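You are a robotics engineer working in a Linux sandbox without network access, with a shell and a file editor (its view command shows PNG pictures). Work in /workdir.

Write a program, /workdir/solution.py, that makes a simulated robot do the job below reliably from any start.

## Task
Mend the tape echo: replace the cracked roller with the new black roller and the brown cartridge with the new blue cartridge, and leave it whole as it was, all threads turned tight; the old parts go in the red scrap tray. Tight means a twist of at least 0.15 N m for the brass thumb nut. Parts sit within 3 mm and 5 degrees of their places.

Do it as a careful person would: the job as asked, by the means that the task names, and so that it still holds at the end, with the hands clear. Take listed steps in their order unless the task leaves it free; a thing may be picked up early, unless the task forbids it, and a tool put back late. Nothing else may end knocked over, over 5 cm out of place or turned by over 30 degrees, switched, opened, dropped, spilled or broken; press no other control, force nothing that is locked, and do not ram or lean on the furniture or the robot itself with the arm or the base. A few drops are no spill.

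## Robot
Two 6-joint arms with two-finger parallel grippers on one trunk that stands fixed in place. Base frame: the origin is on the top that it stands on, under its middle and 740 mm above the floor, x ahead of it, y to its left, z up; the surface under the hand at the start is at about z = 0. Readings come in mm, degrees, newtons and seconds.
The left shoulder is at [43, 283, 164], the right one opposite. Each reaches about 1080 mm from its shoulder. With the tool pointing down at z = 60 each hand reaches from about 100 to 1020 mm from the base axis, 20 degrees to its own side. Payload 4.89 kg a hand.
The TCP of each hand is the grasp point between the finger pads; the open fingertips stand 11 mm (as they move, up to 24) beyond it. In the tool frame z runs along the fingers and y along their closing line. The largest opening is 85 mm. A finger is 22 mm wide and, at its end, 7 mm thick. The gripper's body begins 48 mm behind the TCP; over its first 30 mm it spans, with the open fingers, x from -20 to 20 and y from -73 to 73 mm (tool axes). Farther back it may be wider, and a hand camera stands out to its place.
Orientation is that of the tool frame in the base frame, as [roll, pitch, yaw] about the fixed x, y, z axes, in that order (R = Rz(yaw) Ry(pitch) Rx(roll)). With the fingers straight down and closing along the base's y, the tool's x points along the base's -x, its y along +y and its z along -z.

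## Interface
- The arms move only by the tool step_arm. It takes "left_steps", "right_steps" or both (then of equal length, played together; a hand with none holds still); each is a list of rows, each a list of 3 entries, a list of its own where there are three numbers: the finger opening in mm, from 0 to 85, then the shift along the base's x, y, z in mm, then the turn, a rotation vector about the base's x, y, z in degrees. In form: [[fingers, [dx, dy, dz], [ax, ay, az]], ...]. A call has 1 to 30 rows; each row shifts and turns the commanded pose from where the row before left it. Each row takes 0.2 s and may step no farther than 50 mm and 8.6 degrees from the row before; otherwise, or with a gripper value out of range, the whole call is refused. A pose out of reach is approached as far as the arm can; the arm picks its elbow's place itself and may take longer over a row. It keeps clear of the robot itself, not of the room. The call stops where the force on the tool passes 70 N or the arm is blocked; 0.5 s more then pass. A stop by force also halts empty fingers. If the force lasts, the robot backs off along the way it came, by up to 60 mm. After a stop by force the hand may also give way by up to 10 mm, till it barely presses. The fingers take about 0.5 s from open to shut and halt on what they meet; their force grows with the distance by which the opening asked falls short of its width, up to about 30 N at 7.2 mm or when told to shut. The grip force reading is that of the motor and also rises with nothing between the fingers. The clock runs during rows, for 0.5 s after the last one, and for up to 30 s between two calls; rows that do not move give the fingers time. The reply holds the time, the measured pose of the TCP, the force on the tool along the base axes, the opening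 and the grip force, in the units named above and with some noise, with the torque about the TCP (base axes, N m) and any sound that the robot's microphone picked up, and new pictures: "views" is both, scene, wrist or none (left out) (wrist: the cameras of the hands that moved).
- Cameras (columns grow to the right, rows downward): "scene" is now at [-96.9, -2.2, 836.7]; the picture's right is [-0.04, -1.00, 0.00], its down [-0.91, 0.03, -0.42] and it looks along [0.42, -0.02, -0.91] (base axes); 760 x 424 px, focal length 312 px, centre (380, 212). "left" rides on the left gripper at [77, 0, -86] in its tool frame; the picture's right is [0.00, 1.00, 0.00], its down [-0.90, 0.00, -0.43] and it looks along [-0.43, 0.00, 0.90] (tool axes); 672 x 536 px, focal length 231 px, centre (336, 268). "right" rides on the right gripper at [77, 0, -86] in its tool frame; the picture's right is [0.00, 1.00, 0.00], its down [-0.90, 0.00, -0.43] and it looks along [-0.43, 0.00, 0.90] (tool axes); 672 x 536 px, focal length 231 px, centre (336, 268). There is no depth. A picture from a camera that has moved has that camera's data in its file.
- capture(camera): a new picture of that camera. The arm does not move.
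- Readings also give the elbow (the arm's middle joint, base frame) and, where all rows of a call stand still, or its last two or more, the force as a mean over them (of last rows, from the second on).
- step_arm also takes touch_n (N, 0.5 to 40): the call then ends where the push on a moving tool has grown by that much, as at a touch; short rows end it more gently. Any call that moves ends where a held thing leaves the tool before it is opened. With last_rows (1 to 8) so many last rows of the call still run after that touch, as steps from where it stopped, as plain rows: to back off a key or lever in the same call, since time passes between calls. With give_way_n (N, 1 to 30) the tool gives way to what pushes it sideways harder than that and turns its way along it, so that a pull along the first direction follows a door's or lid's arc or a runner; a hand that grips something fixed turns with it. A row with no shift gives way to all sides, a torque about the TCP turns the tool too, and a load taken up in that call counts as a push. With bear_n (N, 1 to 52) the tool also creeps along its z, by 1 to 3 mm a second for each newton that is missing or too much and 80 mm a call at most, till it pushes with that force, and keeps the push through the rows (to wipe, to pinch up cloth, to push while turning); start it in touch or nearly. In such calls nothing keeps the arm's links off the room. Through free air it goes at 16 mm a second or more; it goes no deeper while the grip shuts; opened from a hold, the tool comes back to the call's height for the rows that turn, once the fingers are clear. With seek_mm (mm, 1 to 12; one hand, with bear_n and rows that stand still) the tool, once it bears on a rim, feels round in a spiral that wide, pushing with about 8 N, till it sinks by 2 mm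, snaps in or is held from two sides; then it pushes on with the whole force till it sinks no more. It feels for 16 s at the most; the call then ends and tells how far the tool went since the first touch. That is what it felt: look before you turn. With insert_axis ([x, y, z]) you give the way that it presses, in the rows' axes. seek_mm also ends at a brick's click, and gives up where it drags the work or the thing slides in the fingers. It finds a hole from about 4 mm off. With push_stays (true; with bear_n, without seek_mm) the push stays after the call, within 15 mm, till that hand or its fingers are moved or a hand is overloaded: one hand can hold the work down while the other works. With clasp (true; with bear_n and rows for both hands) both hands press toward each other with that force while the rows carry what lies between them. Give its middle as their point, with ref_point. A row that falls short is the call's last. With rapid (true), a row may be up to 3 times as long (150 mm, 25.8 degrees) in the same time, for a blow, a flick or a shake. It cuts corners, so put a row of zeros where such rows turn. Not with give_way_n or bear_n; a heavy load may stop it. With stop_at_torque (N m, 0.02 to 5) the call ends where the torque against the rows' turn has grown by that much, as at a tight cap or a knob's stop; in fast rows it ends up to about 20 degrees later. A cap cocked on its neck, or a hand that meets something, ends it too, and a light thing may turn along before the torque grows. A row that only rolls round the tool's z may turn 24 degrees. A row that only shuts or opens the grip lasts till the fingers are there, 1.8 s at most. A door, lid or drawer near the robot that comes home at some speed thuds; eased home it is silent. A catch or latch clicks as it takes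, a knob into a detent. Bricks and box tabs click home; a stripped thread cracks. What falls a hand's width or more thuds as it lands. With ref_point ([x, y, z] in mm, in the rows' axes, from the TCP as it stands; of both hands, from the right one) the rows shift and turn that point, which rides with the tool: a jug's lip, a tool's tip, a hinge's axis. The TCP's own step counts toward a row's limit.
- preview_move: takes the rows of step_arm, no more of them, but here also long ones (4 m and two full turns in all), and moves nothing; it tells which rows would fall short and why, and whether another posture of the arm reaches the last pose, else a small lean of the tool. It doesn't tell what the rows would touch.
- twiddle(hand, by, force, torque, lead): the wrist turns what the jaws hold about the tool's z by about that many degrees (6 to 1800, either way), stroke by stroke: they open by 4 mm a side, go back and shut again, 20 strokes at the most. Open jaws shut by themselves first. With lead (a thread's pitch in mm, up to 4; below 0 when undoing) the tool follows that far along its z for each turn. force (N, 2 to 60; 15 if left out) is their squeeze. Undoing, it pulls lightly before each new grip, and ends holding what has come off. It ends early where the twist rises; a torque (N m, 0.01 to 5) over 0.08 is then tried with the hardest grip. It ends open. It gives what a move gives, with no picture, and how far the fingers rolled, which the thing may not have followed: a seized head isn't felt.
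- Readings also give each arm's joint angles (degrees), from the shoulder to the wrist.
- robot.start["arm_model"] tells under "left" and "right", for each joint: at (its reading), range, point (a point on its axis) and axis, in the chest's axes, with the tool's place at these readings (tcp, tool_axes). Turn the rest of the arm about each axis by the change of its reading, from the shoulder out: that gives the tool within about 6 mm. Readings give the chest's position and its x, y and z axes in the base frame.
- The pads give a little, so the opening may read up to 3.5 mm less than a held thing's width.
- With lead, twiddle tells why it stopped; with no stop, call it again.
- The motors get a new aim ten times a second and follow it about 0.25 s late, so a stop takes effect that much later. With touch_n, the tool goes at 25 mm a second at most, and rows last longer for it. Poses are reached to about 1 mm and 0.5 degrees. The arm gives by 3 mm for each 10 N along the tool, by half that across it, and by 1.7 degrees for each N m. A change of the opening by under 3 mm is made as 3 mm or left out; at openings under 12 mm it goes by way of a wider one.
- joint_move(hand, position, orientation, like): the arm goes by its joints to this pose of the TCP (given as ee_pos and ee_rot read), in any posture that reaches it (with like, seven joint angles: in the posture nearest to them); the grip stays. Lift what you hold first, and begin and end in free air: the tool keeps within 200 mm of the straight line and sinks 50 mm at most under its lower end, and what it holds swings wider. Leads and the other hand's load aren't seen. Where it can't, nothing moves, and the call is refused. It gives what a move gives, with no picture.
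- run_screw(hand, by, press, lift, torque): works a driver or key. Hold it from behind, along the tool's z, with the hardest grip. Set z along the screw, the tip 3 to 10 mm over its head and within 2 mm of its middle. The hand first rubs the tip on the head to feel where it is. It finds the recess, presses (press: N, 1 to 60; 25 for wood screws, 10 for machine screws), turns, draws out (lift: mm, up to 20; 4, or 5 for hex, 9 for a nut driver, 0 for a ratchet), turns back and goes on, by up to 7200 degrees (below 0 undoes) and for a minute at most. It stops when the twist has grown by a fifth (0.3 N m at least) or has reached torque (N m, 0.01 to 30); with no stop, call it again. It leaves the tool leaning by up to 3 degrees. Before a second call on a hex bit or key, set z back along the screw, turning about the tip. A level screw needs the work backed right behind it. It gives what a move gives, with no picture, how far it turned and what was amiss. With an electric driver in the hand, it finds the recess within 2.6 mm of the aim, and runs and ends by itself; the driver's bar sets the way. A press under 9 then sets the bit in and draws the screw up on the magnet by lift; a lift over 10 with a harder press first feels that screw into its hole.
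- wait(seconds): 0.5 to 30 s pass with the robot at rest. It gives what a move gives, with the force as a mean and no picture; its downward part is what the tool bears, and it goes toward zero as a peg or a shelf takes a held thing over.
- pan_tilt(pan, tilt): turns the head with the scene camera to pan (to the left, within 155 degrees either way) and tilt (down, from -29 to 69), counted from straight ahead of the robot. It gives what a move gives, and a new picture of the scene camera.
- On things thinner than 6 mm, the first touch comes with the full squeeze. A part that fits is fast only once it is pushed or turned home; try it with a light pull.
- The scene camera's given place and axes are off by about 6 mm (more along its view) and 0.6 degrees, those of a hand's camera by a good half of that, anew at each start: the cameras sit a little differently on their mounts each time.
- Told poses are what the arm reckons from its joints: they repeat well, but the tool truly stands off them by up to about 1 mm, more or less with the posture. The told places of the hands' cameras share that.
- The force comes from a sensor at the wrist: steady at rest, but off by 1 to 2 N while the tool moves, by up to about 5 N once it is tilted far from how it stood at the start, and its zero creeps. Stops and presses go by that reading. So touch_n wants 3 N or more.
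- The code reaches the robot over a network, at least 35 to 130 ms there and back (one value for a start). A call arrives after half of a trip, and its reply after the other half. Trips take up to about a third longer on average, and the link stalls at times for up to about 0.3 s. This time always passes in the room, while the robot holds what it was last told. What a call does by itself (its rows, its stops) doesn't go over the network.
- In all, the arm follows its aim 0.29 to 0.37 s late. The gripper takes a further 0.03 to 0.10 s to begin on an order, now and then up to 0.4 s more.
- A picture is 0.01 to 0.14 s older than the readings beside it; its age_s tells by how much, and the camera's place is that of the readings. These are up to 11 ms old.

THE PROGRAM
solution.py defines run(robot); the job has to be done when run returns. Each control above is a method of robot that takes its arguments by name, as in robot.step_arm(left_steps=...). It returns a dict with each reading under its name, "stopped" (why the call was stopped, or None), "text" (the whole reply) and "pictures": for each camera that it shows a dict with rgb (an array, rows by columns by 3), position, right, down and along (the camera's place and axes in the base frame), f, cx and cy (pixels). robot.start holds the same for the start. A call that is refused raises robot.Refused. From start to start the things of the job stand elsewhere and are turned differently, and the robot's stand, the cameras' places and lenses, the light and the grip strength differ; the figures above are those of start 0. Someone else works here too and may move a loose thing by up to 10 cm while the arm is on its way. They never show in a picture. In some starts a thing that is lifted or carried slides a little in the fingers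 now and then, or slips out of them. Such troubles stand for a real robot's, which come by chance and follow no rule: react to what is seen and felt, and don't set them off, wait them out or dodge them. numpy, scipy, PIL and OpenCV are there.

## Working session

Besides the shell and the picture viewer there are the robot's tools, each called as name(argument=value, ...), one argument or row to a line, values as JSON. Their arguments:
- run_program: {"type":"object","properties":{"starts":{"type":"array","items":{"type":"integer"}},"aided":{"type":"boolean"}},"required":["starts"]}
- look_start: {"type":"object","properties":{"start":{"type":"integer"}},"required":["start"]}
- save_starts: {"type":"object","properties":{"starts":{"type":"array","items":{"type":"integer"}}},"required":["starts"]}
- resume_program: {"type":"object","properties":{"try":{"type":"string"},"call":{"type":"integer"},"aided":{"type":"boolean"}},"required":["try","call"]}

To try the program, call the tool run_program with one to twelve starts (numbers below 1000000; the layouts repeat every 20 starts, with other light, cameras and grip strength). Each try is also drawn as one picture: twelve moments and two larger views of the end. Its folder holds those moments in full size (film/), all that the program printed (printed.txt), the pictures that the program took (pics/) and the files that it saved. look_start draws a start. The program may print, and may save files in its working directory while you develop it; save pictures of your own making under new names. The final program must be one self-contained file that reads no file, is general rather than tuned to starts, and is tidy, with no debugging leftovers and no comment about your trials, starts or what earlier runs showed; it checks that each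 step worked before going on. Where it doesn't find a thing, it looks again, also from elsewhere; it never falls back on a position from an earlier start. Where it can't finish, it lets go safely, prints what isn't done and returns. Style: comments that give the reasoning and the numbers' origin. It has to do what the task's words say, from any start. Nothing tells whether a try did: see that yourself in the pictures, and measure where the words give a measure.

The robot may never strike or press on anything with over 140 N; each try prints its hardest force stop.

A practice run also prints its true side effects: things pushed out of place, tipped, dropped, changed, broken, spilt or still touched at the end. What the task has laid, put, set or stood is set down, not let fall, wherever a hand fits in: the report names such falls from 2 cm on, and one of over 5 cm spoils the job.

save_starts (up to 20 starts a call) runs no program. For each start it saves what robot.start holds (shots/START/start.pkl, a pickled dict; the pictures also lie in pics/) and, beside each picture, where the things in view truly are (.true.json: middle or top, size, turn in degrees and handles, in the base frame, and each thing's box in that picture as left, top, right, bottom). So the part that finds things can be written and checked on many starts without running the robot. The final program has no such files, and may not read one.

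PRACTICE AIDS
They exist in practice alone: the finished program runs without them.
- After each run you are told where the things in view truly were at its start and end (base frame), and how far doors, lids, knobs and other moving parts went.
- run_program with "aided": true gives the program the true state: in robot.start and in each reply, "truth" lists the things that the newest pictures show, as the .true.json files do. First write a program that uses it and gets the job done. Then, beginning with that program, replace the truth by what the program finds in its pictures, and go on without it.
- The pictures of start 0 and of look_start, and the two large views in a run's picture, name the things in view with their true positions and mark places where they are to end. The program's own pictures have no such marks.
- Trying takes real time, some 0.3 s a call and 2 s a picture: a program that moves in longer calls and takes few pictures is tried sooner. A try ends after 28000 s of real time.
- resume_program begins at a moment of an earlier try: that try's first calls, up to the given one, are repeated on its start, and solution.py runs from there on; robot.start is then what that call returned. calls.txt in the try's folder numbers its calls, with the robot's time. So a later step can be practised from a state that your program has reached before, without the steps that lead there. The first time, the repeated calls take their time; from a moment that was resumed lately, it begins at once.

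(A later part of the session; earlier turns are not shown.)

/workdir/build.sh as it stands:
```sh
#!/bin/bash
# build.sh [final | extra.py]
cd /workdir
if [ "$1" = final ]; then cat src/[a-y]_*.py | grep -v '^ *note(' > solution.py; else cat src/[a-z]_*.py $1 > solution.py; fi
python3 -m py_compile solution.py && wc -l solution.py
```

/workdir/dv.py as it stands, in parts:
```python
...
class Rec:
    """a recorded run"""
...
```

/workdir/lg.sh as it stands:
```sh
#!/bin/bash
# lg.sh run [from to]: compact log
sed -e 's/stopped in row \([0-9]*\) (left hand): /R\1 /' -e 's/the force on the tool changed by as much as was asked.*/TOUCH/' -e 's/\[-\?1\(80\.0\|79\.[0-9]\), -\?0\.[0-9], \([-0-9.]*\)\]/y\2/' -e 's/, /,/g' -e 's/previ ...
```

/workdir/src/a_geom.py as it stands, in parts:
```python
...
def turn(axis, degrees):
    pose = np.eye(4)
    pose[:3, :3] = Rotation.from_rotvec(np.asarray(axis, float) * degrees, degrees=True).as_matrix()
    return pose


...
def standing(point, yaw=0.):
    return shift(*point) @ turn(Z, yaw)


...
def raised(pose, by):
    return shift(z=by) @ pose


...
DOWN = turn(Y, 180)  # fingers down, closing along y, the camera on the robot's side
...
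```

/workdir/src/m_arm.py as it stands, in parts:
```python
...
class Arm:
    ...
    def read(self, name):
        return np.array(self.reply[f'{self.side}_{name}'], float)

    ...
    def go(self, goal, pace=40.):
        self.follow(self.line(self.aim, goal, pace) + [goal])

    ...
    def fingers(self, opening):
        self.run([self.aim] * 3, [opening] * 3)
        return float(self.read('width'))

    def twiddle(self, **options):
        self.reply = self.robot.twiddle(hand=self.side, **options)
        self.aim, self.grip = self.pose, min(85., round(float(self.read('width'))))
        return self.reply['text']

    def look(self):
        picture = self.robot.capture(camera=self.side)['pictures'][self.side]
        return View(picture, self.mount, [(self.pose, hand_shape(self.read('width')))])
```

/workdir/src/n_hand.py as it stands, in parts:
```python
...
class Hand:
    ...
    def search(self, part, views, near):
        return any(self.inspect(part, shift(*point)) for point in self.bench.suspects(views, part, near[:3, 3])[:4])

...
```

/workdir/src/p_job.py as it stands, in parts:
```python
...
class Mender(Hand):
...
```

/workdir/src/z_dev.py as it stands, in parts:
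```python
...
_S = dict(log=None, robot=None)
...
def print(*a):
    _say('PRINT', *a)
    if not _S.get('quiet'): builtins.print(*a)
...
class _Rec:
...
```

View /workdir/v/a.png

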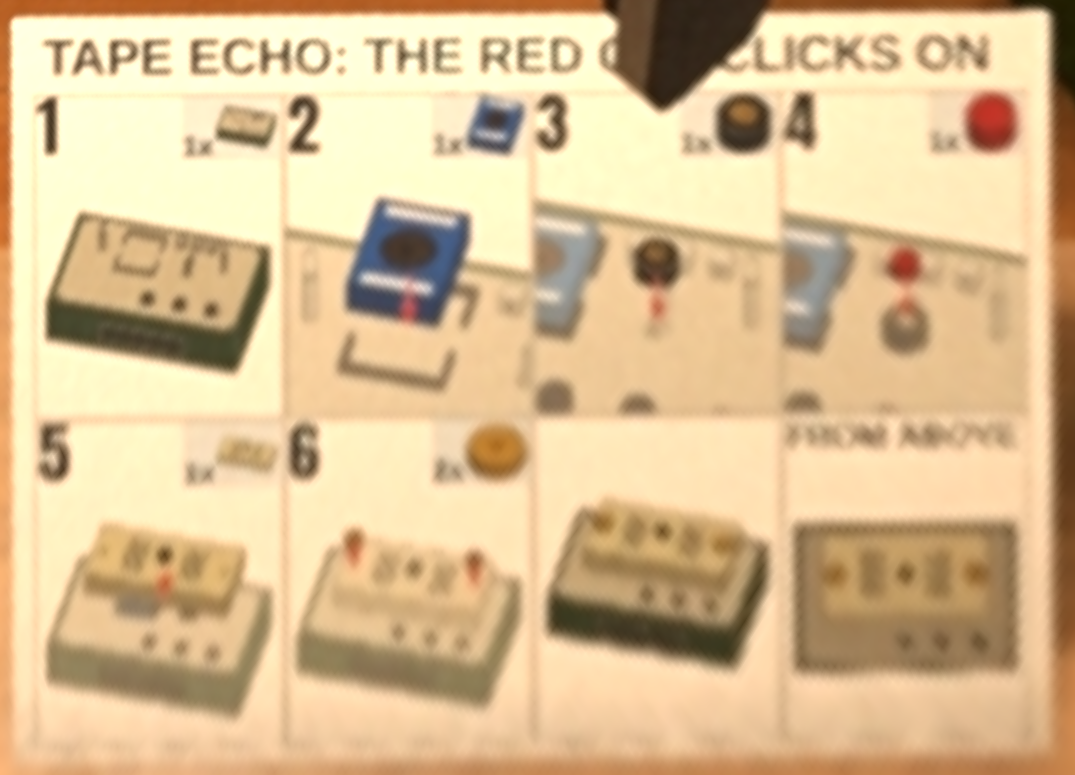

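```bash
cd /workdir; cat > /tmp/a.py <<'E'
exec(open('/workdir/dv.py').read())
import re
for run in ('028_start0','028_start1','028_start2','028_start3','028_start9'):
    R=Rec(run)
    for n,c in enumerate(R.calls):
        r=c[2]
        if 'text' in r and re.search('click|thud|sound|crack|hear|pop',r['text'].split('truth')[0]): print(run,n,[l[:100] for l in r['text'].split('\n') if re.search('click|thud|sound|crack|hear|pop',l)][:2])
print(R.calls[-1][2].keys())
E
python3 /tmp/a.py | head -30; grep -h "insert red\|press\|seated red" runs/028_start*/log.txt | cut -c1-150; n=$(grep -B1 "Trying" runs/028_start0/log.txt | head -1 | cut -d' ' -f1); ./lg.sh 028_start0 $((n-12)) $((n+40)) | cut -c1-170 | grep -v " pv"
```

```text
028_start0 188 ['heard: pop']
028_start0 309 ['heard: snap']
028_start1 193 ['heard: pop']
028_start1 294 ['heard: snap']
028_start2 190 ['heard: pop']
028_start2 335 ['heard: snap']
028_start3 200 ['heard: pop']
028_start3 301 ['heard: snap']
028_start9 201 ['heard: pop']
028_start9 302 ['heard: snap']
dict_keys(['stopped', 'text', 'time_s', 'left_ee_pos', 'left_ee_rot', 'left_contact_force', 'left_wrist_torque', 'left_width', 'left_grasp_force', 'left_joint angles', 'left_elbow', 'left hand out of reach, approached as far as the arm can', 'right_ee_pos', 'right_ee_rot', 'right_contact_force', 'right_wrist_torque', 'right_width', 'right_grasp_force', 'right_joint angles', 'right_elbow', "left joints allow a turn about the tool's z of", 'chest position', 'chest axes', 'head pan, tilt', 'truth', 'pictures'])
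  * 304 insert red cap -0.80 [264.3 -20.5 103.3] tilt 0.4 yaw -6.2 | err [ -0.7   0.5 -19.2] t0 y-90.0
  * 309 press red cap 17.49 [265.2 -22.4 131.3] tilt 179.6 yaw 173.4 | err [ 0.2 -1.4  7.8] t0 y-90.0
  * 316 seated red cap 0.00 [264.7 -21.3 101.7] tilt 0.0 yaw -6.2 | err [-1.3 -0.3  0.2] t0 y-88.0 [ 0.04 -0.14  0.01]
  * 289 insert red cap -1.82 [ 271.1 -102.   102.2] tilt 0.2 yaw -12.6 | err [  1.1  -1.  -19.3] t0 y-90.0
  * 294 press red cap 17.69 [ 271.2 -101.7  131.4] tilt 179.8 yaw 167.4 | err [ 1.2 -0.7  8.9] t0 y-90.0
  * 301 seated red cap 0.00 [ 271.1 -101.9  100.9] tilt 0.0 yaw -12.6 | err [ 1.1  0.1 -0.6] t0 y-91.0 [ 0.09 -0.81  0.  ]
  * 330 insert red cap -2.08 [258.4  -9.  102.3] tilt 0.4 yaw -9.7 | err [  1.4  -1.  -20.2] t0 y-90.0
  * 335 press red cap 17.41 [258.5  -8.8 131.5] tilt 179.9 yaw 170.2 | err [ 1.5 -0.8  8. ] t0 y-90.0
  * 342 seated red cap 0.00 [258.   -8.2 102.4] tilt 0.0 yaw -9.7 | err [ 1.  -0.2  0.9] t0 y-90.0 [0.22 0.33 0.02]
  * 296 insert red cap -1.16 [296.2  -7.1 102.9] tilt 0.4 yaw -2.6 | err [  1.2  -0.1 -19.6] t0 y-90.0
  * 301 press red cap 17.41 [296.1  -6.2 131.2] tilt 179.5 yaw 177.0 | err [1.1 0.8 7.7] t0 y-90.0
  * 308 seated red cap 0.00 [295.9  -7.1 101.7] tilt 0.0 yaw -2.6 | err [ 0.9 -0.1  0.2] t0 y-91.0 [ 0.11 -0.08  0.01]
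  * 297 insert red cap -1.58 [255.6 -98.1 102.3] tilt 0.2 yaw 2.1 | err [  1.6  -0.1 -19.2] t0 y-90.0
  * 302 press red cap 17.82 [255.3 -97.9 131.4] tilt 179.9 yaw -177.9 | err [1.3 0.1 8.9] t0 y-90.0
  * 309 seated red cap 0.00 [255.5 -97.8 100.7] tilt 0.0 yaw 2.1 | err [ 1.5  0.2 -0.8] t0 y-93.0 [ 0.13 -0.85  0.01]
 * 240 inspect new roller 0.96 [377.9 260. 14.4] yaw -0.0 | err [-1.1 -0. -0.6] t0 y-101.0
243 t372 step 4 [377.2,260.4,73.7] y173.8 F [1.0,-0.8,-0.4] w 38.0 
 * 244 confirm new roller 0.97 [377.5 259.9 14.4] yaw -0.0 | err [-1.5 -0.1 -0.6] t0 y-101.0
245 t374 step 2 [377.1,260.4,66.2] y173.8 F [0.5,-0.9,0.0] w 38.0 
246 t376 step 8 touch_n=6 [377.2,260.3,34.2] y173.9 F [0.5,-0.7,-0.4] w 38.0 
 * 247 confirm new roller 0.90 [377.6 260. 14.4] yaw -0.0 | err [-1.4 -0. -0.6] t0 y-101.0
248 t378 step 3 [377.1,260.3,34.4] y173.8 F [0.4,-0.6,0.1] w 24.8 
 * 249 hold new roller 0.93 [378.3 260. 13.1] tilt 3.2 yaw -6.2 | err [-0.7 -0. -1.9] t0 y-101.0 [ 0.68 -0.11 -1.24 0.01 3.19 -0. ]
250 t379 step 4 touch_n=20 [377.1,260.1,49.2] y173.8 F [0.5,-0.7,-0.7] w 14.4 
252 t380 step 21 [377.1,260.1,49.1] y173.8 F [0.5,-0.9,-1.0] w 0.0 R1 the held thing left the tool; the commanded pose is now the 
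PRINT Trying again: R1 the held thing left the tool; the commanded pose is now the measured one.
253 t382 step 3 [377.1,260.1,49.0] y173.8 F [0.5,-0.5,-1.1] w 12.0 
254 t383 step 3 [376.3,260.2,79.4] y173.8 F [0.5,-0.6,-1.2] w 12.0 
256 t384 step 3 [377.3,260.3,78.9] y180.0 F [0.4,-0.8,-1.1] w 85.2 
259 t386 step 4 [447.7,260.6,114.3] y180.0 F [0.0,-0.9,-0.8] w 85.2 
 * 260 inspect new roller 0.96 [377.9 259.8 14.2] yaw -6.2 | err [-1.1 -0.2 -0.8] t0 y-116.0
263 t388 step 4 [377.0,259.9,74.1] y174.1 F [0.7,-0.8,-0.1] w 38.4 
 * 264 confirm new roller 0.97 [377.8 259.8 14.2] yaw -6.2 | err [-1.2 -0.2 -0.8] t0 y-116.0
265 t389 step 2 [377.3,260.0,65.7] y174.1 F [0.4,-1.0,-0.2] w 38.4 
266 t392 step 9 touch_n=6 [377.8,259.9,33.9] y174.1 F [0.4,-0.9,-0.3] w 38.4 
 * 267 confirm new roller 0.93 [377.8 259.8 14.2] yaw -6.2 | err [-1.2 -0.2 -0.8] t0 y-116.0
268 t394 step 3 [377.8,259.9,34.1] y174.1 F [0.4,-0.7,0.3] w 24.0 
 * 269 hold new roller 0.90 [378.6 259.5 13. ] tilt 3.0 yaw -5.9 | err [-0.4 0.5 -2. ] t0 y-115.0 [ 0.85 -0.2 -1.21 0.04 2.94 -0. ]
270 t396 step 4 touch_n=20 [377.5,259.7,48.7] y174.1 F [1.0,-1.1,-0.8] w 24.0 
272 t401 step 23 [264.7,-20.7,143.6] y174.1 F [0.2,-0.9,-0.3] w 24.0 
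 * 273 hold new roller 0.98 [266.6 -21.2 121.7] tilt 1.7 yaw -5.9 | err [ 0.6 -0.2 -2.3] t0 y-115.0 [ 1.91 -0.24 -1.99 0.03 1.66 -0. ]
 * 273 echo echo 0.96 [257.9 17.9 -0.2] yaw -6.2 | err [-1.1 -0.1 -0.2] t0 y-96.0 [-0.02 0.14 -0. -0. 0. 0.01]
274 t402 step 2 [264.6,-20.9,136.4] y174.1 F [0.9,-0.5,-0.5] w 24.0 
275 t405 step 8 touch_n=4 [264.6,-21.2,108.8] y174.1 F [0.6,-0.9,0.5] w 24.0 R8 TOUCH
 * 275 insert new roller -0.39 [264.6 -21.3 88.9] yaw -5.9 | err [ -1.4 -0.3 -35.1] t0 y-115.0
276 t406 step 3 [264.6,-21.2,108.7] y174.1 F [0.6,-0.7,-0.1] w 36.0 
277 t408 step 4 [264.5,-20.8,148.9] y174.1 F [0.4,-1.0,-1.0] w 36.0 
279 t410 step 6 [264.3,-20.6,163.0] y179.7 F [0.6,-0.9,0.3] w 85.2 
282 t412 step 5 [334.3,-20.5,188.9] y179.6 F [0.0,-1.0,-0.8] w 85.2 
 * 283 inspect new roller 0.95 [265.2 -21.4 88.6] yaw -5.9 | err [-0.8 0.6 -1.4] t0 y-115.0
 * 283 echo echo 0.96 [257.9 17.8 -0.2] yaw -6.2 | err [-1.1 -0.2 -0.2] t0 y-96.0 [ 0.02 -0.11 -0. -0. -0. -0.02]
 * 283 seated new roller 0.00 [265.2 -21.4 88.6] yaw -5.9 | err [-0.8 0.6 -1.4] t0 y-115.0 [ 0.52 -0.71 0.01]
 * 283 done fit the new roller 
285 t415 step 8 [408.4,3.6,70.3] y179.7 F [0.4,-0.9,0.1] w 85.2 
288 t417 step 6 [478.6,4.2,105.1] y179.7 F [0.4,-0.8,-0.1] w 85.2 
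 * 289 inspect red cap 0.91 [408.5 3.3 4.8] yaw -0.1 | err [-0.5 0.3 -0.7] t0 y-90.0
292 t420 step 8 [408.1,3.5,65.8] y173.8 F [0.4,-1.0,-0.2] w 29.6 
```

```bash
cd /workdir; ./lg.sh 028_start2 236 312 | cut -c1-150 | grep -v " pv" | head -60; echo; ./lg.sh 028_start12 128 181 | cut -c1-150
```

```text
238 t382 step 10 [407.0,-187.9,73.6] y119.7 F [-0.5,-0.4,-0.3] w 85.3 
 * 239 inspect cracked roller 0.89 [ 406.7 -187.6 10.4] yaw -29.8 | err [ 0.7 -0.6 -0.6] t0 y-104.0
241 t386 step 10 [433.6,-223.2,140.0] y179.9 F [-1.2,-0.4,-0.7] w 85.3 
 * 242 done scrap the cracked roller 
244 t390 step 13 [438.3,203.1,112.1] y179.8 F [-0.6,-0.5,-1.0] w 85.3 
247 t393 step 12 [367.7,203.1,77.1] y-120.5 F [-0.9,-0.5,-0.3] w 85.3 
 * 248 inspect new roller 0.98 [368.3 202.5 11.7] tilt 39.0 yaw -89.9 | err [ 1.3 -0.5 -1.3] t39 y81.0
251 t398 step 10 [366.1,193.2,72.9] [-178.2,8.9,-91.1] F [-0.5,0.1,-0.6] w 38.0 
 * 252 confirm new roller 0.93 [368.1 202.9 12. ] tilt 39.0 yaw -89.9 | err [ 1.1 -0.1 -1. ] t39 y81.0
253 t400 step 2 [366.4,195.0,64.9] [-178.2,8.9,-91.1] F [-0.6,-0.3,-0.5] w 38.0 
254 t402 step 8 touch_n=6 [367.7,199.8,33.5] [-178.2,8.9,-91.1] F [-0.6,-0.6,0.2] w 38.0 
 * 255 confirm new roller 0.29 [368.2 202.9 12.1] tilt 39.0 yaw -89.9 | err [ 1.2 -0.1 -0.9] t39 y81.0
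PRINT Trying again: the new roller has moved.
256 t404 step 3 [366.1,195.2,62.5] [-178.2,8.9,-91.1] F [-0.5,-0.5,-0.4] w 38.0 
258 t407 step 10 [368.3,203.2,77.3] y-120.3 F [-0.9,-0.3,-0.2] w 85.3 
261 t410 step 11 [438.2,203.0,112.0] y179.7 F [-0.8,-0.1,-0.3] w 85.3 
 * 262 inspect new roller 0.95 [368.3 202.6 12.2] tilt 39.2 yaw -89.9 | err [ 1.3 -0.4 -0.8] t39 y81.0
265 t416 step 17 [366.7,192.9,71.8] [-178.2,9.1,-91.2] F [-0.9,-0.3,-0.6] w 38.0 
 * 266 confirm new roller 0.95 [368. 202.8 12.3] tilt 39.2 yaw -89.9 | err [ 1. -0.2 -0.7] t39 y81.0
267 t418 step 2 [365.9,194.9,64.3] [-178.2,9.0,-91.2] F [-0.8,-0.8,0.2] w 38.0 
268 t420 step 9 touch_n=6 [367.7,199.9,32.6] [-178.2,9.0,-91.2] F [-0.6,-0.4,0.0] w 38.0 
270 t422 step 3 [367.7,199.9,32.6] [-178.2,9.0,-91.2] F [-0.2,-0.4,0.5] w 24.4 
 * 271 hold new roller 0.72 [368.9 202.8 12.3] tilt 36.8 yaw 89.5 | err [ 0.9 -0.2 -0.7] t40 y83.0 [ 0.06 -0.45 -0.07 -0.01 2.39 -0. ]
272 t424 step 4 touch_n=25.0 [367.7,199.8,47.5] [-178.2,9.0,-91.2] F [-0.7,-0.8,-0.4] w 24.4 
275 t429 step 22 [298.6,228.4,42.4] [-179.2,-30.2,179.5] F [-0.1,0.1,-0.2] w 24.4 
276 t431 step 6 touch_n=4 [298.9,228.4,26.4] [-179.2,-30.2,179.5] F [0.2,0.2,1.0] w 24.4 R6 TOUCH
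277 t433 step 3 [298.9,228.5,26.4] [-179.2,-30.2,179.5] F [-0.1,0.2,-0.1] w 36.4 
278 t435 step 4 [318.2,228.7,61.1] [-179.2,-30.2,179.5] F [-0.5,0.0,-0.4] w 36.4 
280 t437 step 8 [358.0,228.6,109.0] y-179.9 F [-1.6,-0.5,-0.3] w 85.3 
283 t440 step 10 [288.2,228.1,74.4] y-119.8 F [-0.9,-0.9,-0.2] w 85.3 
 * 284 inspect new roller 0.93 [289.4 228. 6.6] yaw -0.4 | err [ 0.4 -0. -0.4] t0 y-3.0
287 t445 step 15 [288.4,227.9,66.1] y170.5 F [-1.0,-0.9,-0.3] w 38.0 
 * 288 confirm new roller 0.99 [289.2 227.9 6.6] yaw -0.4 | err [ 0.2 -0.1 -0.4] t0 y-3.0
289 t446 step 2 [288.6,227.8,57.8] y170.5 F [-0.8,-0.7,0.5] w 38.0 
290 t449 step 8 touch_n=6 [288.4,227.8,25.6] y170.5 F [-0.9,-0.6,0.0] w 38.0 
 * 291 confirm new roller 0.91 [289.1 227.9 6.6] yaw -0.4 | err [ 0.1 -0.1 -0.4] t0 y-3.0
292 t450 step 3 [288.4,227.8,25.7] y170.5 F [-0.9,-0.5,0.2] w 24.4 
 * 293 hold new roller 0.93 [289.6 227.2 5.6] tilt 2.2 yaw -9.5 | err [ 0.6 -0.8 -1.4] t0 y-4.0 [ 0.58 -0.39 -1. 0.01 2.22 -0. ]
294 t452 step 4 touch_n=20 [288.2,227.7,41.1] y170.5 F [-0.8,-0.6,-0.3] w 24.4 
296 t457 step 19 [256.8,-7.8,142.6] y170.5 F [-0.8,-0.5,-0.4] w 24.4 
 * 297 hold new roller 0.99 [259.1 -8.6 121.4] tilt 1.5 yaw -9.5 | err [ 2.1 -0.6 -2.6] t0 y-4.0 [ 1.75 -0.38 -2.11 -0.01 1.5 0. ]
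 * 297 echo echo 0.93 [253.7 30.9 0.1] yaw -9.8 | err [ 0.7 -0. 0.1] t0 y-100.0 [-0.05 -0.16 -0. -0. -0. 0.03]
298 t458 step 2 [256.1,-7.8,136.8] y170.5 F [-0.8,-0.9,-0.1] w 24.4 
299 t460 step 8 touch_n=4 [256.9,-7.6,128.6] y170.5 F [0.8,-1.0,-0.3] w 24.4 R4 TOUCH
300 t461 step 6 touch_n=4 [257.0,-7.6,128.1] y170.5 F [1.2,-0.6,-2.3] w 24.4 R3 TOUCH
 * 300 insert new roller 18.25 [258.6 -7.9 107.8] tilt 0.2 yaw -9.5 | err [ 1.6 0.1 -16.2] t0 y-4.0
301 t465 step 3 bear_n=6 seek_mm=4 insert_axis=[0,0,-1] [257.1,-7.8,108.7] [180.0,-1.1,170.0] F [-0.4,-0.8,0.6] w 24.4 R3 it sank and bears again,or i
 * 301 seek new roller -1.15 [258.5 -8. 88.4] tilt 0.4 yaw -10.0 | err [ 1.5 -0. -35.6] t0 y-4.0
302 t467 step 3 [257.1,-7.8,108.7] [180.0,-1.1,170.0] F [-0.4,-0.4,0.2] w 36.4 
303 t468 step 4 [258.1,-7.9,148.5] [180.0,-1.1,170.0] F [-0.8,-0.7,-1.1] w 36.4 
305 t471 step 7 [258.4,-8.2,163.4] y-179.9 F [-0.4,-0.5,-0.1] w 85.3 
308 t473 step 5 [328.5,-8.0,188.4] y-179.9 F [-1.1,-0.6,-0.2] w 85.3 
 * 309 inspect new roller 0.93 [257.8 -8.2 88.8] yaw -10.0 | err [ 0.8 -0.2 -1.2] t0 y-4.0
 * 309 echo echo 0.95 [253.7 31.1 0.1] yaw -9.8 | err [0.7 0.1 0.1] t0 y-100.0 [ 0.03 0.11 -0. -0. -0. -0.03]
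 * 309 seated new roller 0.00 [257.8 -8.2 88.8] yaw -10.0 | err [ 0.8 -0.2 -1.2] t0 y-4.0 [ 0.29 -0.81 0.01]
 * 309 done fit the new roller 
311 t476 step 6 [416.0,-20.6,69.8] y-179.9 F [-0.6,-0.2,-0.3] w 85.3 

128 t225 step 14 [235.6,-41.0,145.2] y-73.8 F [-0.3,0.0,-0.3] w 24.0 
129 t229 step 15 [235.5,-41.0,145.5] y-33.9 F [-0.3,-0.1,0.0] w 36.0 
130 t231 step 3 [235.5,-40.9,145.7] y-33.9 F [-0.2,0.5,1.0] w 24.0 
131 t234 step 14 [235.6,-41.0,146.3] y-73.7 F [0.3,0.1,0.7] w 24.0 
132 t235 step 3 [235.6,-41.0,146.3] y-73.7 F [0.9,-0.1,-5.4] w 24.0 
133 t236 step 2 [235.6,-41.0,146.3] y-73.7 F [0.5,0.6,0.7] w 24.0 
134 t240 step 15 [235.6,-41.2,146.0] y-33.9 F [-0.1,-0.1,0.9] w 36.0 
135 t242 step 3 [235.6,-41.1,146.3] y-33.9 F [0.2,0.4,1.3] w 24.0 
136 t245 step 14 [235.6,-41.0,146.9] y-73.7 F [0.2,0.1,0.1] w 24.0 
137 t247 step 3 [235.6,-41.0,149.3] y-73.7 F [-0.3,-0.1,-0.9] w 24.0 
138 t248 step 3 [235.8,-41.0,151.7] y-73.7 F [0.2,0.3,-0.7] w 24.0 
139 t249 step 4 touch_n=12 [235.5,-40.7,168.1] y-73.7 F [0.5,0.5,0.2] w 24.0 
142 t256 step 30 [336.4,-453.3,43.0] y-105.3 F [0.3,-0.3,0.1] w 24.0 
143 t257 step 1 [336.3,-453.3,43.1] y-105.3 F [0.2,-0.4,0.0] w 24.0 
144 t259 step 6 touch_n=4 [335.9,-452.8,26.1] y-105.3 F [-0.2,0.2,0.2] w 24.0 R6 TOUCH
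145 t261 step 3 [335.9,-452.8,26.1] y-105.3 F [-0.1,0.2,-0.2] w 36.0 
146 t262 step 4 [336.2,-452.4,66.2] y-105.3 F [-0.3,0.2,0.2] w 36.0 
147 pv 1: joint 3 at its end (1 is at the shoulder)
PRINT Stopped: the right thumb nut is not to be seen. Not done: take off the right thumb nut; take off the cover; pull off the red cap; scrap the crac
180 t266 step 3 [335.1,-450.8,85.6] y-105.3 F [0.1,0.2,0.5] w 36.0 left hand out of reach,approached as far as the arm can: row 3 (row 3: joint 3 at i
181 t267 step 8 [335.2,-449.4,97.4] y-105.3 F [-0.3,0.2,-0.1] w 36.0 left hand out of reach,approached as far as the arm can: row 1 (row 1: joint 3 at
cpu 12.211253568
```

View /workdir/runs/028_start12/film.png

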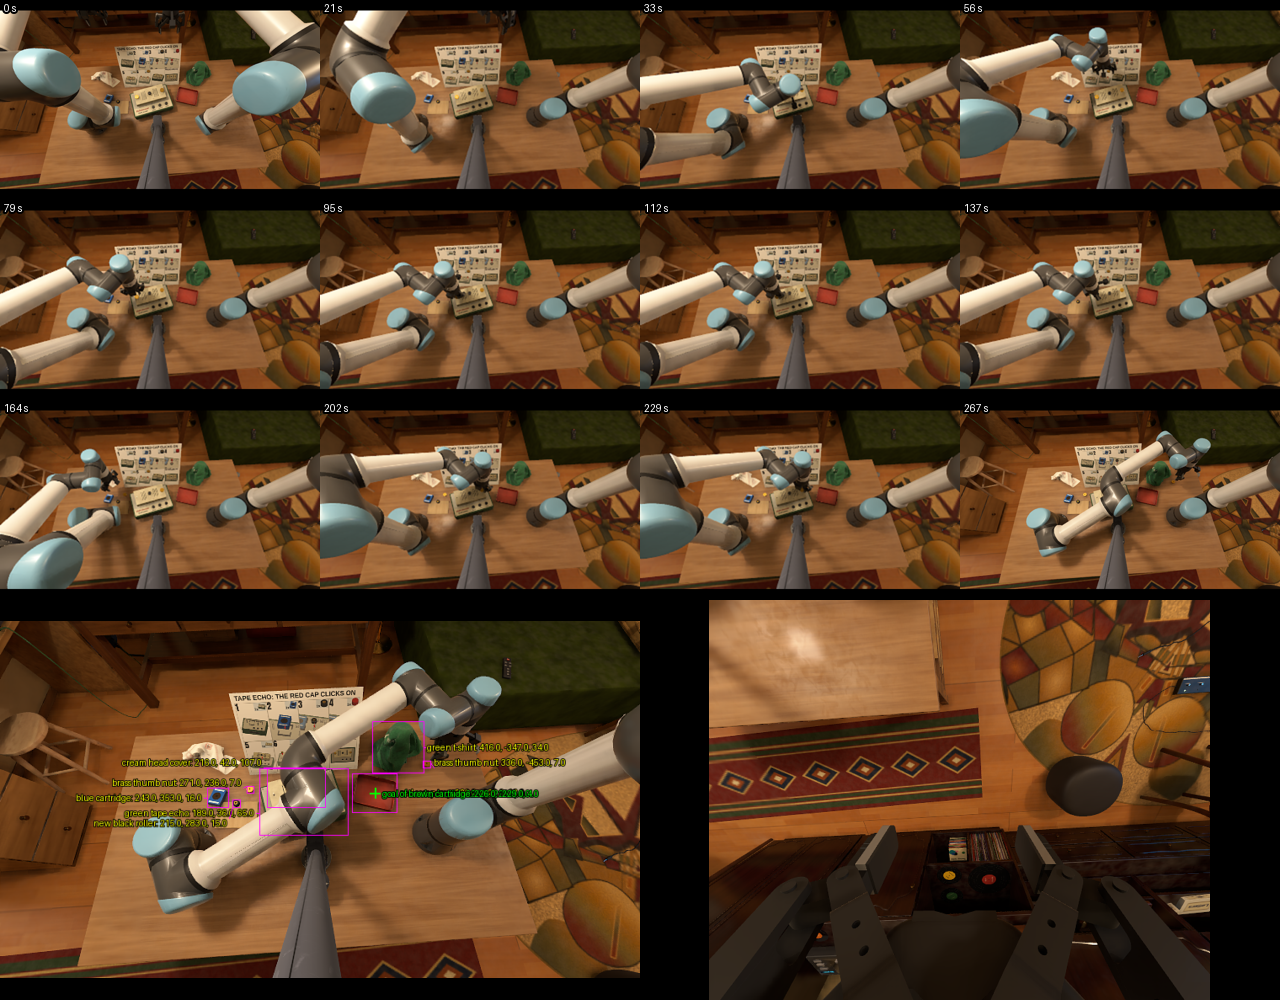

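```bash
cd /workdir; grep -h " hold " runs/028_start*/log.txt | sed 's/  */ /g; s/\[ /[/g' | awk '{print}' | python3 -c "
import sys,re
for l in sys.stdin:
    v=[float(x) for x in re.findall(r'\[([^]]*)\]',l)[-1].split()]
    if max(map(abs,v[:3]))>2.2 or max(map(abs,v[3:]))>4 or float(re.search(r' (\d\.\d\d) ',l)[1])<.7: print(l.strip()[:170])
"; grep -c "" runs/028_start9/calls.txt; tail -3 runs/028_start9/calls.txt | cut -c1-150; tail -4 runs/028_start9/log.txt | cut -c1-200
cat > /tmp/x.py <<'E'

def run(robot):
    _S['log'] = open('log.txt', 'w'); robot = _S['robot'] = _Rec(robot)
    m = Mender(robot); arm = m.arm
    arm.rest_tool  # model as at this moment
    for x, y in ((267, 26), (273, -144)):
        arm.go(standing((arm.aim[0, 3], arm.aim[1, 3], 300), 0) @ DOWN); arm.go(standing((x + 1, y, 230), 0) @ DOWN); arm.fingers(40)
        arm.look(); t = min([t for t in robot.truth if 'nut' in t['name']], key=lambda t: abs(t['centre'][1] - y)); print(t['centre'], t['yaw'])
        arm.go(standing((x + 1, y, 142.7), 0) @ DOWN, 8); arm.fingers(0)
        for k in range(9):
            arm.run([arm.aim @ turn(Z, 0.5)] * 4); arm.look()
            t = min([t for t in robot.truth if 'nut' in t['name']], key=lambda t: abs(t['centre'][1] - y))
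            print(k, 'torque', arm.read('wrist_torque')[2], 'nut yaw', t['yaw'])
        arm.fingers(40); arm.go(raised(arm.aim, 80))
E
./build.sh /tmp/x.py
```

```text
* 187 hold red cap 0.88 [264.8 -20.9 101. ] tilt 7.8 yaw -6.0 | err [-1.1 0.1 -0.5] t0 y-96.0 [0.72 -0.12 -0.84 -0.02 7.84 0. ]
* 298 hold red cap 0.80 [409.2 3.8 3.9] tilt 5.7 yaw -6.7 | err [0.3 -0.2 -1.6] t0 y-90.0 [0.91 -0.49 -0.9 0.04 5.74 0. ]
* 192 hold red cap 0.81 [271.6 -101.7 100.2] tilt 4.9 yaw -12.3 | err [1.7 0.3 -1.3] t0 y-102.0 [0.62 0.32 -0.73 -0.03 4.93 -0. ]
* 283 hold red cap 0.87 [384.7 -188. 4.1] tilt 7.9 yaw -12.6 | err [1.7 -0. -1.4] t0 y-90.0 [0.46 0.39 -0.74 0.03 7.86 -0. ]
* 189 hold red cap 0.84 [258.9 -8. 101.1] tilt 8.9 yaw -9.8 | err [1.9 0. -0.4] t0 y-100.0 [0.6 0.1 -0.25 0.04 8.85 -0. ]
* 324 hold red cap 0.82 [415.5 -20.6 5.1] tilt 8.1 yaw -9.6 | err [0.6 0.3 -0.4] t0 y-90.0 [0. 0.05 0.22 0.03 8.11 -0. ]
* 417 hold blue cartridge 0.69 [286.5 57.4 110.5] tilt 0.7 yaw -9.8 | err [-0.5 -0.6 0.5] t0 y-100.0 [-0.17 -0.26 0.06 -0.06 0.92 0.08]
* 199 hold red cap 0.81 [296.3 -6.6 100.9] tilt 8.8 yaw -2.6 | err [1.4 0.4 -0.6] t0 y-93.0 [0.64 0.48 -0.44 0.02 8.81 -0. ]
* 290 hold red cap 0.84 [432.7 -4.2 4.1] tilt 6.9 yaw -2.6 | err [0.8 0.8 -1.4] t0 y-90.0 [0.55 0.3 -0.69 0.02 6.92 -0. ]
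* 291 hold red cap 0.85 [416.7 -43.8 4.4] tilt 7.6 yaw 2.1 | err [1.8 0.2 -1.1] t0 y-90.0 [0.36 0.26 -0.47 -0. 7.58 0. ]
554
552 809.0 s capture
553 810.8 s step_arm
554 812.2 s step_arm
PRINT The tape echo is mended, and the old parts are in the tray.
553 t811 step 3 [451.1, -319.9, 205.2] [-179.8, 0.1, 179.7] F [-0.9, -1.7, -1.0] w 84.7 
554 t812 step 5 [451.1, -319.3, 300.8] [-179.7, 0.2, 179.7] F [-1.0, -1.9, -0.7] w 84.7  left hand out of reach, approached as far as the arm can: row 3 (row 3: joint 3 at its end (1 is at the should
cpu 36.155215618
1804 solution.py
```

```bash
cd /workdir; cat > /tmp/x.py <<'E'

def run(robot):
    _S['log'] = open('log.txt', 'w'); robot = _S['robot'] = _Rec(robot)
    m = Mender(robot); arm = m.arm
    for x, y, way in ((267, 26, 1), (273, -144, 1)):
        arm.go(standing((x + 1, y, 230), 0) @ DOWN); arm.fingers(40)
        arm.go(standing((x + 1, y, 142.7), 0) @ DOWN, 8); arm.fingers(0); out = []; t0 = arm.read('wrist_torque')[2]
        for k in range(14):
            arm.run([arm.aim @ turn(Z, way * (0.3 if k < 8 else 1))] * 4)
            if k % 3 == 0: arm.look()
            t = min([t for t in robot.truth if 'nut' in t['name']], key=lambda t: abs(t['centre'][1] - y))
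            out.append('%.2f/%d' % (arm.read('wrist_torque')[2] - t0, t['yaw']))
        print(*out)
        arm.fingers(40); arm.go(raised(arm.aim, 80))
E
./build.sh /tmp/x.py
```

```text
1804 solution.py
```

resume_program(
  try="028_start9",
  call=552,
  aided=true,
)

```text
start 9: the program ran to its end; ended at 876 s after 50 calls; force stops 0; side effects: none; picture: runs/029_start9/film.png
truly, at the start (base frame, mm): green tape echo middle [242.0, -60.0, 65.0], turned -88.0 degrees; new black roller middle [408.0, 124.0, 15.0], turned -78.0 degrees; blue cartridge middle [393.0, 232.0, 18.0], turned 169.0 degrees; cream head cover middle [270.0, -59.0, 107.0], turned -88.0 degrees; brass thumb nut middle [267.0, 26.0, 122.0], turned -88.0 degrees; brass thumb nut middle [273.0, -144.0, 122.0], turned -88.0 degrees; scrap tray top [380.0, -320.0, 4.0], turned -105.0 degrees; green t-shirt middle [616.0, -447.0, 34.0], its own corners (two of the hem, then the upper outer ends) [[547.0, -447.0, 2.0], [604.0, -447.0, 1.0], [644.0, -541.0, 1.0], [557.0, -365.0, 5.0]], the middle of its top edge [707.0, -453.0, 2.0], 21% lying open; tape echo leaflet middle [633.0, -78.0, 133.0], turned -91.0 degrees; red scrap tray middle [380.0, -320.0, 13.0], turned -105.0 degrees; spares board middle [370.0, 177.0, 4.0], turned -96.0 degrees
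truly, at the end (base frame, mm): green tape echo middle [242.0, -60.0, 65.0], turned -88.0 degrees; cream head cover middle [269.0, -59.0, 107.0], turned -88.0 degrees; brass thumb nut middle [267.0, 26.0, 122.0], turned -163.0 degrees; brass thumb nut middle [273.0, -144.0, 122.0], turned 143.0 degrees; cracked roller middle [359.0, -276.0, 11.0], turned -104.0 degrees; brown cartridge middle [375.0, -332.0, 14.0], turned -90.0 degrees; scrap tray top [380.0, -320.0, 4.0], turned -105.0 degrees; red scrap tray middle [380.0, -320.0, 13.0], turned -105.0 degrees; tape echo leaflet middle [633.0, -78.0, 133.0], turned -91.0 degrees; spares board middle [370.0, 177.0, 4.0], turned -96.0 degrees
0.05/-159 0.15/-159 0.09/-159 0.20/-159 0.10/-159 0.22/-159 0.13/-160 0.22/-160 0.29/-160 0.33/-160 0.43/-160 0.30/-160 0.39/-163 0.27/-163
0.14/142 0.05/142 0.12/142 0.03/142 0.05/142 -0.03/142 0.12/143 0.02/143 0.06/143 0.05/143 0.06/143 0.01/143 0.02/143 -0.02/143
```

```bash
cd /workdir; cat > /tmp/a.py <<'E'
exec(open('/workdir/dv.py').read())
R=Rec('029_start9')
for n,c in enumerate(R.calls):
    r=c[2]
    if c[0]=='step_arm' and r['left_ee_pos'][2]<150: print(n,r['left_ee_pos'],r['left_ee_rot'][2],r['left_contact_force'],r['left_wrist_torque'],r['left_width'],r['left_grasp_force'])
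E
python3 /tmp/a.py
```

```text
3 [268.4, 26.0, 142.8] -179.9 [-1.1, -1.5, 0.3] [0.2, -0.17, -0.01] 39.6 0.1
4 [268.4, 25.7, 143.1] -180.0 [-1.2, -2.3, 1.3] [0.0, -0.21, -0.11] 24.5 36.0
5 [268.3, 25.7, 143.1] 179.9 [-0.6, -1.9, 0.1] [0.29, -0.12, -0.06] 24.5 35.5
7 [268.4, 25.7, 143.1] 179.3 [-1.3, -0.4, 1.9] [0.2, -0.09, 0.04] 24.0 35.3
8 [268.4, 25.7, 143.1] 179.2 [-1.3, -0.3, 1.8] [0.19, -0.06, -0.02] 24.0 35.6
9 [268.4, 25.7, 143.1] 178.8 [-1.5, -0.4, 1.4] [0.09, -0.13, 0.09] 24.0 35.6
11 [268.4, 25.7, 143.1] 178.7 [-1.5, 0.1, 1.9] [0.03, -0.1, -0.01] 24.0 36.0
12 [268.4, 25.7, 143.1] 178.4 [-0.6, -1.2, 0.8] [0.23, -0.04, 0.11] 24.0 35.7
13 [268.4, 25.7, 143.1] 178.3 [-0.3, -2.3, 0.3] [0.19, -0.18, 0.02] 24.0 35.8
15 [268.4, 25.7, 143.1] 178.0 [-0.8, -1.3, 1.0] [0.27, -0.05, 0.11] 24.0 35.9
16 [268.5, 25.7, 143.1] 176.9 [-1.1, -1.3, 0.3] [0.0, -0.16, 0.18] 24.0 35.8
17 [268.5, 25.7, 143.1] 176.2 [-1.4, -0.1, 1.6] [0.04, -0.08, 0.22] 24.0 35.9
19 [268.5, 25.6, 143.1] 175.0 [-1.1, -0.6, 1.5] [0.18, -0.08, 0.32] 24.0 35.7
20 [268.5, 25.6, 143.1] 174.1 [-1.3, -1.5, 0.4] [0.03, -0.16, 0.19] 24.5 35.8
21 [268.5, 25.6, 143.1] 172.9 [-0.5, -0.9, 0.7] [0.01, 0.04, 0.28] 24.5 35.4
23 [268.5, 25.6, 143.0] 172.2 [-0.5, -1.5, 0.1] [0.32, -0.16, 0.16] 24.5 35.9
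24 [268.5, 25.6, 143.0] 171.7 [-0.2, -1.2, 0.1] [0.17, -0.04, -0.01] 40.3 0.0
28 [274.1, -144.1, 143.3] -179.8 [-1.1, -0.8, 0.0] [0.1, -0.17, 0.0] 40.3 0.1
29 [274.1, -144.2, 143.5] -179.9 [-1.2, -1.8, -0.1] [-0.13, -0.23, -0.09] 25.7 36.2
30 [274.1, -144.3, 143.4] 179.7 [-1.4, -0.3, 1.1] [0.15, -0.17, 0.05] 25.7 36.2
32 [274.1, -144.3, 143.4] 179.5 [-0.7, -1.6, -0.1] [0.23, -0.2, -0.04] 25.7 36.0
33 [274.1, -144.3, 143.4] 179.1 [-1.0, -1.7, -0.1] [0.2, -0.22, 0.03] 25.7 35.8
34 [274.1, -144.3, 143.4] 178.9 [-0.9, -1.3, -0.3] [0.22, -0.19, -0.06] 25.7 35.6
36 [274.1, -144.3, 143.4] 178.4 [-1.3, -0.7, -0.2] [-0.07, -0.27, -0.04] 25.7 36.1
37 [274.1, -144.3, 143.3] 178.3 [-1.1, -0.1, -0.1] [-0.15, -0.23, -0.12] 25.7 35.6
38 [274.1, -144.3, 143.3] 177.8 [-1.7, 0.3, 0.8] [0.0, -0.19, 0.03] 25.7 35.5
40 [274.1, -144.3, 143.3] 177.7 [-1.3, -0.5, 0.6] [0.25, -0.14, -0.07] 25.7 35.7
41 [274.1, -144.3, 143.3] 176.6 [-0.3, -1.7, -0.1] [0.15, -0.14, -0.03] 25.7 36.6
42 [274.1, -144.3, 143.3] 175.5 [-0.8, -0.5, 1.2] [0.25, -0.03, -0.04] 25.2 35.8
44 [274.1, -144.3, 143.3] 174.6 [0.1, -1.9, -0.3] [0.19, -0.07, -0.03] 25.2 36.2
45 [274.1, -144.4, 143.2] 173.5 [-0.9, -1.4, -0.2] [0.28, -0.12, -0.08] 25.2 36.1
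46 [274.1, -144.4, 143.2] 172.8 [-1.2, -0.6, 0.5] [0.24, -0.11, -0.07] 25.2 35.7
48 [274.1, -144.4, 143.2] 171.6 [-1.9, -0.2, 0.8] [0.04, -0.21, -0.11] 24.7 36.3
49 [274.1, -144.4, 143.2] 171.6 [-1.1, -1.1, 0.0] [0.15, -0.18, -0.01] 39.6 0.0
```

```bash
cd /workdir; cat > /tmp/x.py <<'E'

def run(robot):
    _S['log'] = open('log.txt', 'w'); robot = _S['robot'] = _Rec(robot)
    m = Mender(robot); arm = m.arm
    def yaw(y):
        arm.look(); return min([t for t in robot.truth if 'nut' in t['name']], key=lambda t: abs(t['centre'][1] - y))['yaw']
    for x, y, way in ((273, -144, 1), (267, 26, -1)):
        arm.go(standing((x + 1, y, 230), 0) @ DOWN); arm.fingers(40)
        arm.go(standing((x + 1, y, 142.7), 0) @ DOWN, 8); arm.fingers(0); out = []
        for k in range(12):
            arm.run([arm.aim @ turn(Z, way * 2)] * 4)
            out.append('%.2f/%d/w%.0f' % (arm.read('wrist_torque')[2], yaw(y), arm.read('width')))
        print(*out)
        for tq in (.25, .35, .5, .7):
            t = arm.twiddle(by=200, force=30, torque=tq, lead=0.8)
            print(tq, yaw(y), [l[:80] for l in t.split('\n') if l.startswith(('stopped', 'heard', 'fingers'))])
        arm.fingers(40); arm.go(raised(arm.aim, 80))
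E
./build.sh /tmp/x.py
```

```text
1807 solution.py
```

resume_program(
  try="028_start9",
  call=552,
  aided=true,
)

```text
start 9: the program ran to its end; ended at 993 s after 76 calls; force stops 0; side effects: none; picture: runs/030_start9/film.png
truly, at the start (base frame, mm): green tape echo middle [242.0, -60.0, 65.0], turned -88.0 degrees; new black roller middle [408.0, 124.0, 15.0], turned -78.0 degrees; blue cartridge middle [393.0, 232.0, 18.0], turned 169.0 degrees; cream head cover middle [270.0, -59.0, 107.0], turned -88.0 degrees; brass thumb nut middle [267.0, 26.0, 122.0], turned -88.0 degrees; brass thumb nut middle [273.0, -144.0, 122.0], turned -88.0 degrees; scrap tray top [380.0, -320.0, 4.0], turned -105.0 degrees; green t-shirt middle [616.0, -447.0, 34.0], its own corners (two of the hem, then the upper outer ends) [[547.0, -447.0, 2.0], [604.0, -447.0, 1.0], [644.0, -541.0, 1.0], [557.0, -365.0, 5.0]], the middle of its top edge [707.0, -453.0, 2.0], 21% lying open; tape echo leaflet middle [633.0, -78.0, 133.0], turned -91.0 degrees; red scrap tray middle [380.0, -320.0, 13.0], turned -105.0 degrees; spares board middle [370.0, 177.0, 4.0], turned -96.0 degrees
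truly, at the end (base frame, mm): green tape echo middle [242.0, -60.0, 65.0], turned -88.0 degrees; cream head cover middle [269.0, -59.0, 107.0], turned -88.0 degrees; brass thumb nut middle [267.0, 26.0, 122.0], turned -174.0 degrees; brass thumb nut middle [273.0, -144.0, 122.0], turned 125.0 degrees; cracked roller middle [359.0, -276.0, 11.0], turned -104.0 degrees; brown cartridge middle [375.0, -332.0, 14.0], turned -90.0 degrees; scrap tray top [380.0, -320.0, 4.0], turned -105.0 degrees; spares board middle [370.0, 177.0, 4.0], turned -96.0 degrees; tape echo leaflet middle [633.0, -78.0, 133.0], turned -91.0 degrees; red scrap tray middle [380.0, -320.0, 13.0], turned -105.0 degrees
0.01/142/w26 -0.03/142/w26 -0.08/142/w25 -0.10/142/w25 -0.16/143/w25 -0.14/143/w24 0.00/143/w24 0.20/143/w24 0.22/141/w24 0.28/139/w24 0.21/138/w24 0.17/136/w24
0.25 128.0 ['fingers rolled: 0.0', 'stopped: the twist at the wrist rose to the torque asked for']
0.35 127.0 ['fingers rolled: 0.0', 'stopped: the twist at the wrist rose to the torque asked for']
0.5 126.0 ['fingers rolled: 200.0']
0.7 124.0 ['fingers rolled: 200.0']
-0.13/-158/w24 -0.19/-156/w24 -0.15/-154/w24 -0.11/-151/w24 -0.12/-149/w24 -0.13/-147/w24 -0.06/-145/w24 -0.09/-143/w24 -0.07/-141/w24 -0.03/-139/w24 -0.02/-137/w24 -0.03/-134/w24
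0.25 -158.0 ['fingers rolled: 18.0', 'stopped: the twist at the wrist rose to the torque asked for']
0.35 -168.0 ['fingers rolled: 0.0', 'stopped: the twist at the wrist rose to the torque asked for']
0.5 -173.0 ['fingers rolled: 7.0', 'stopped: the twist at the wrist rose to the torque asked for']
0.7 -174.0 ['fingers rolled: 200.0']
```

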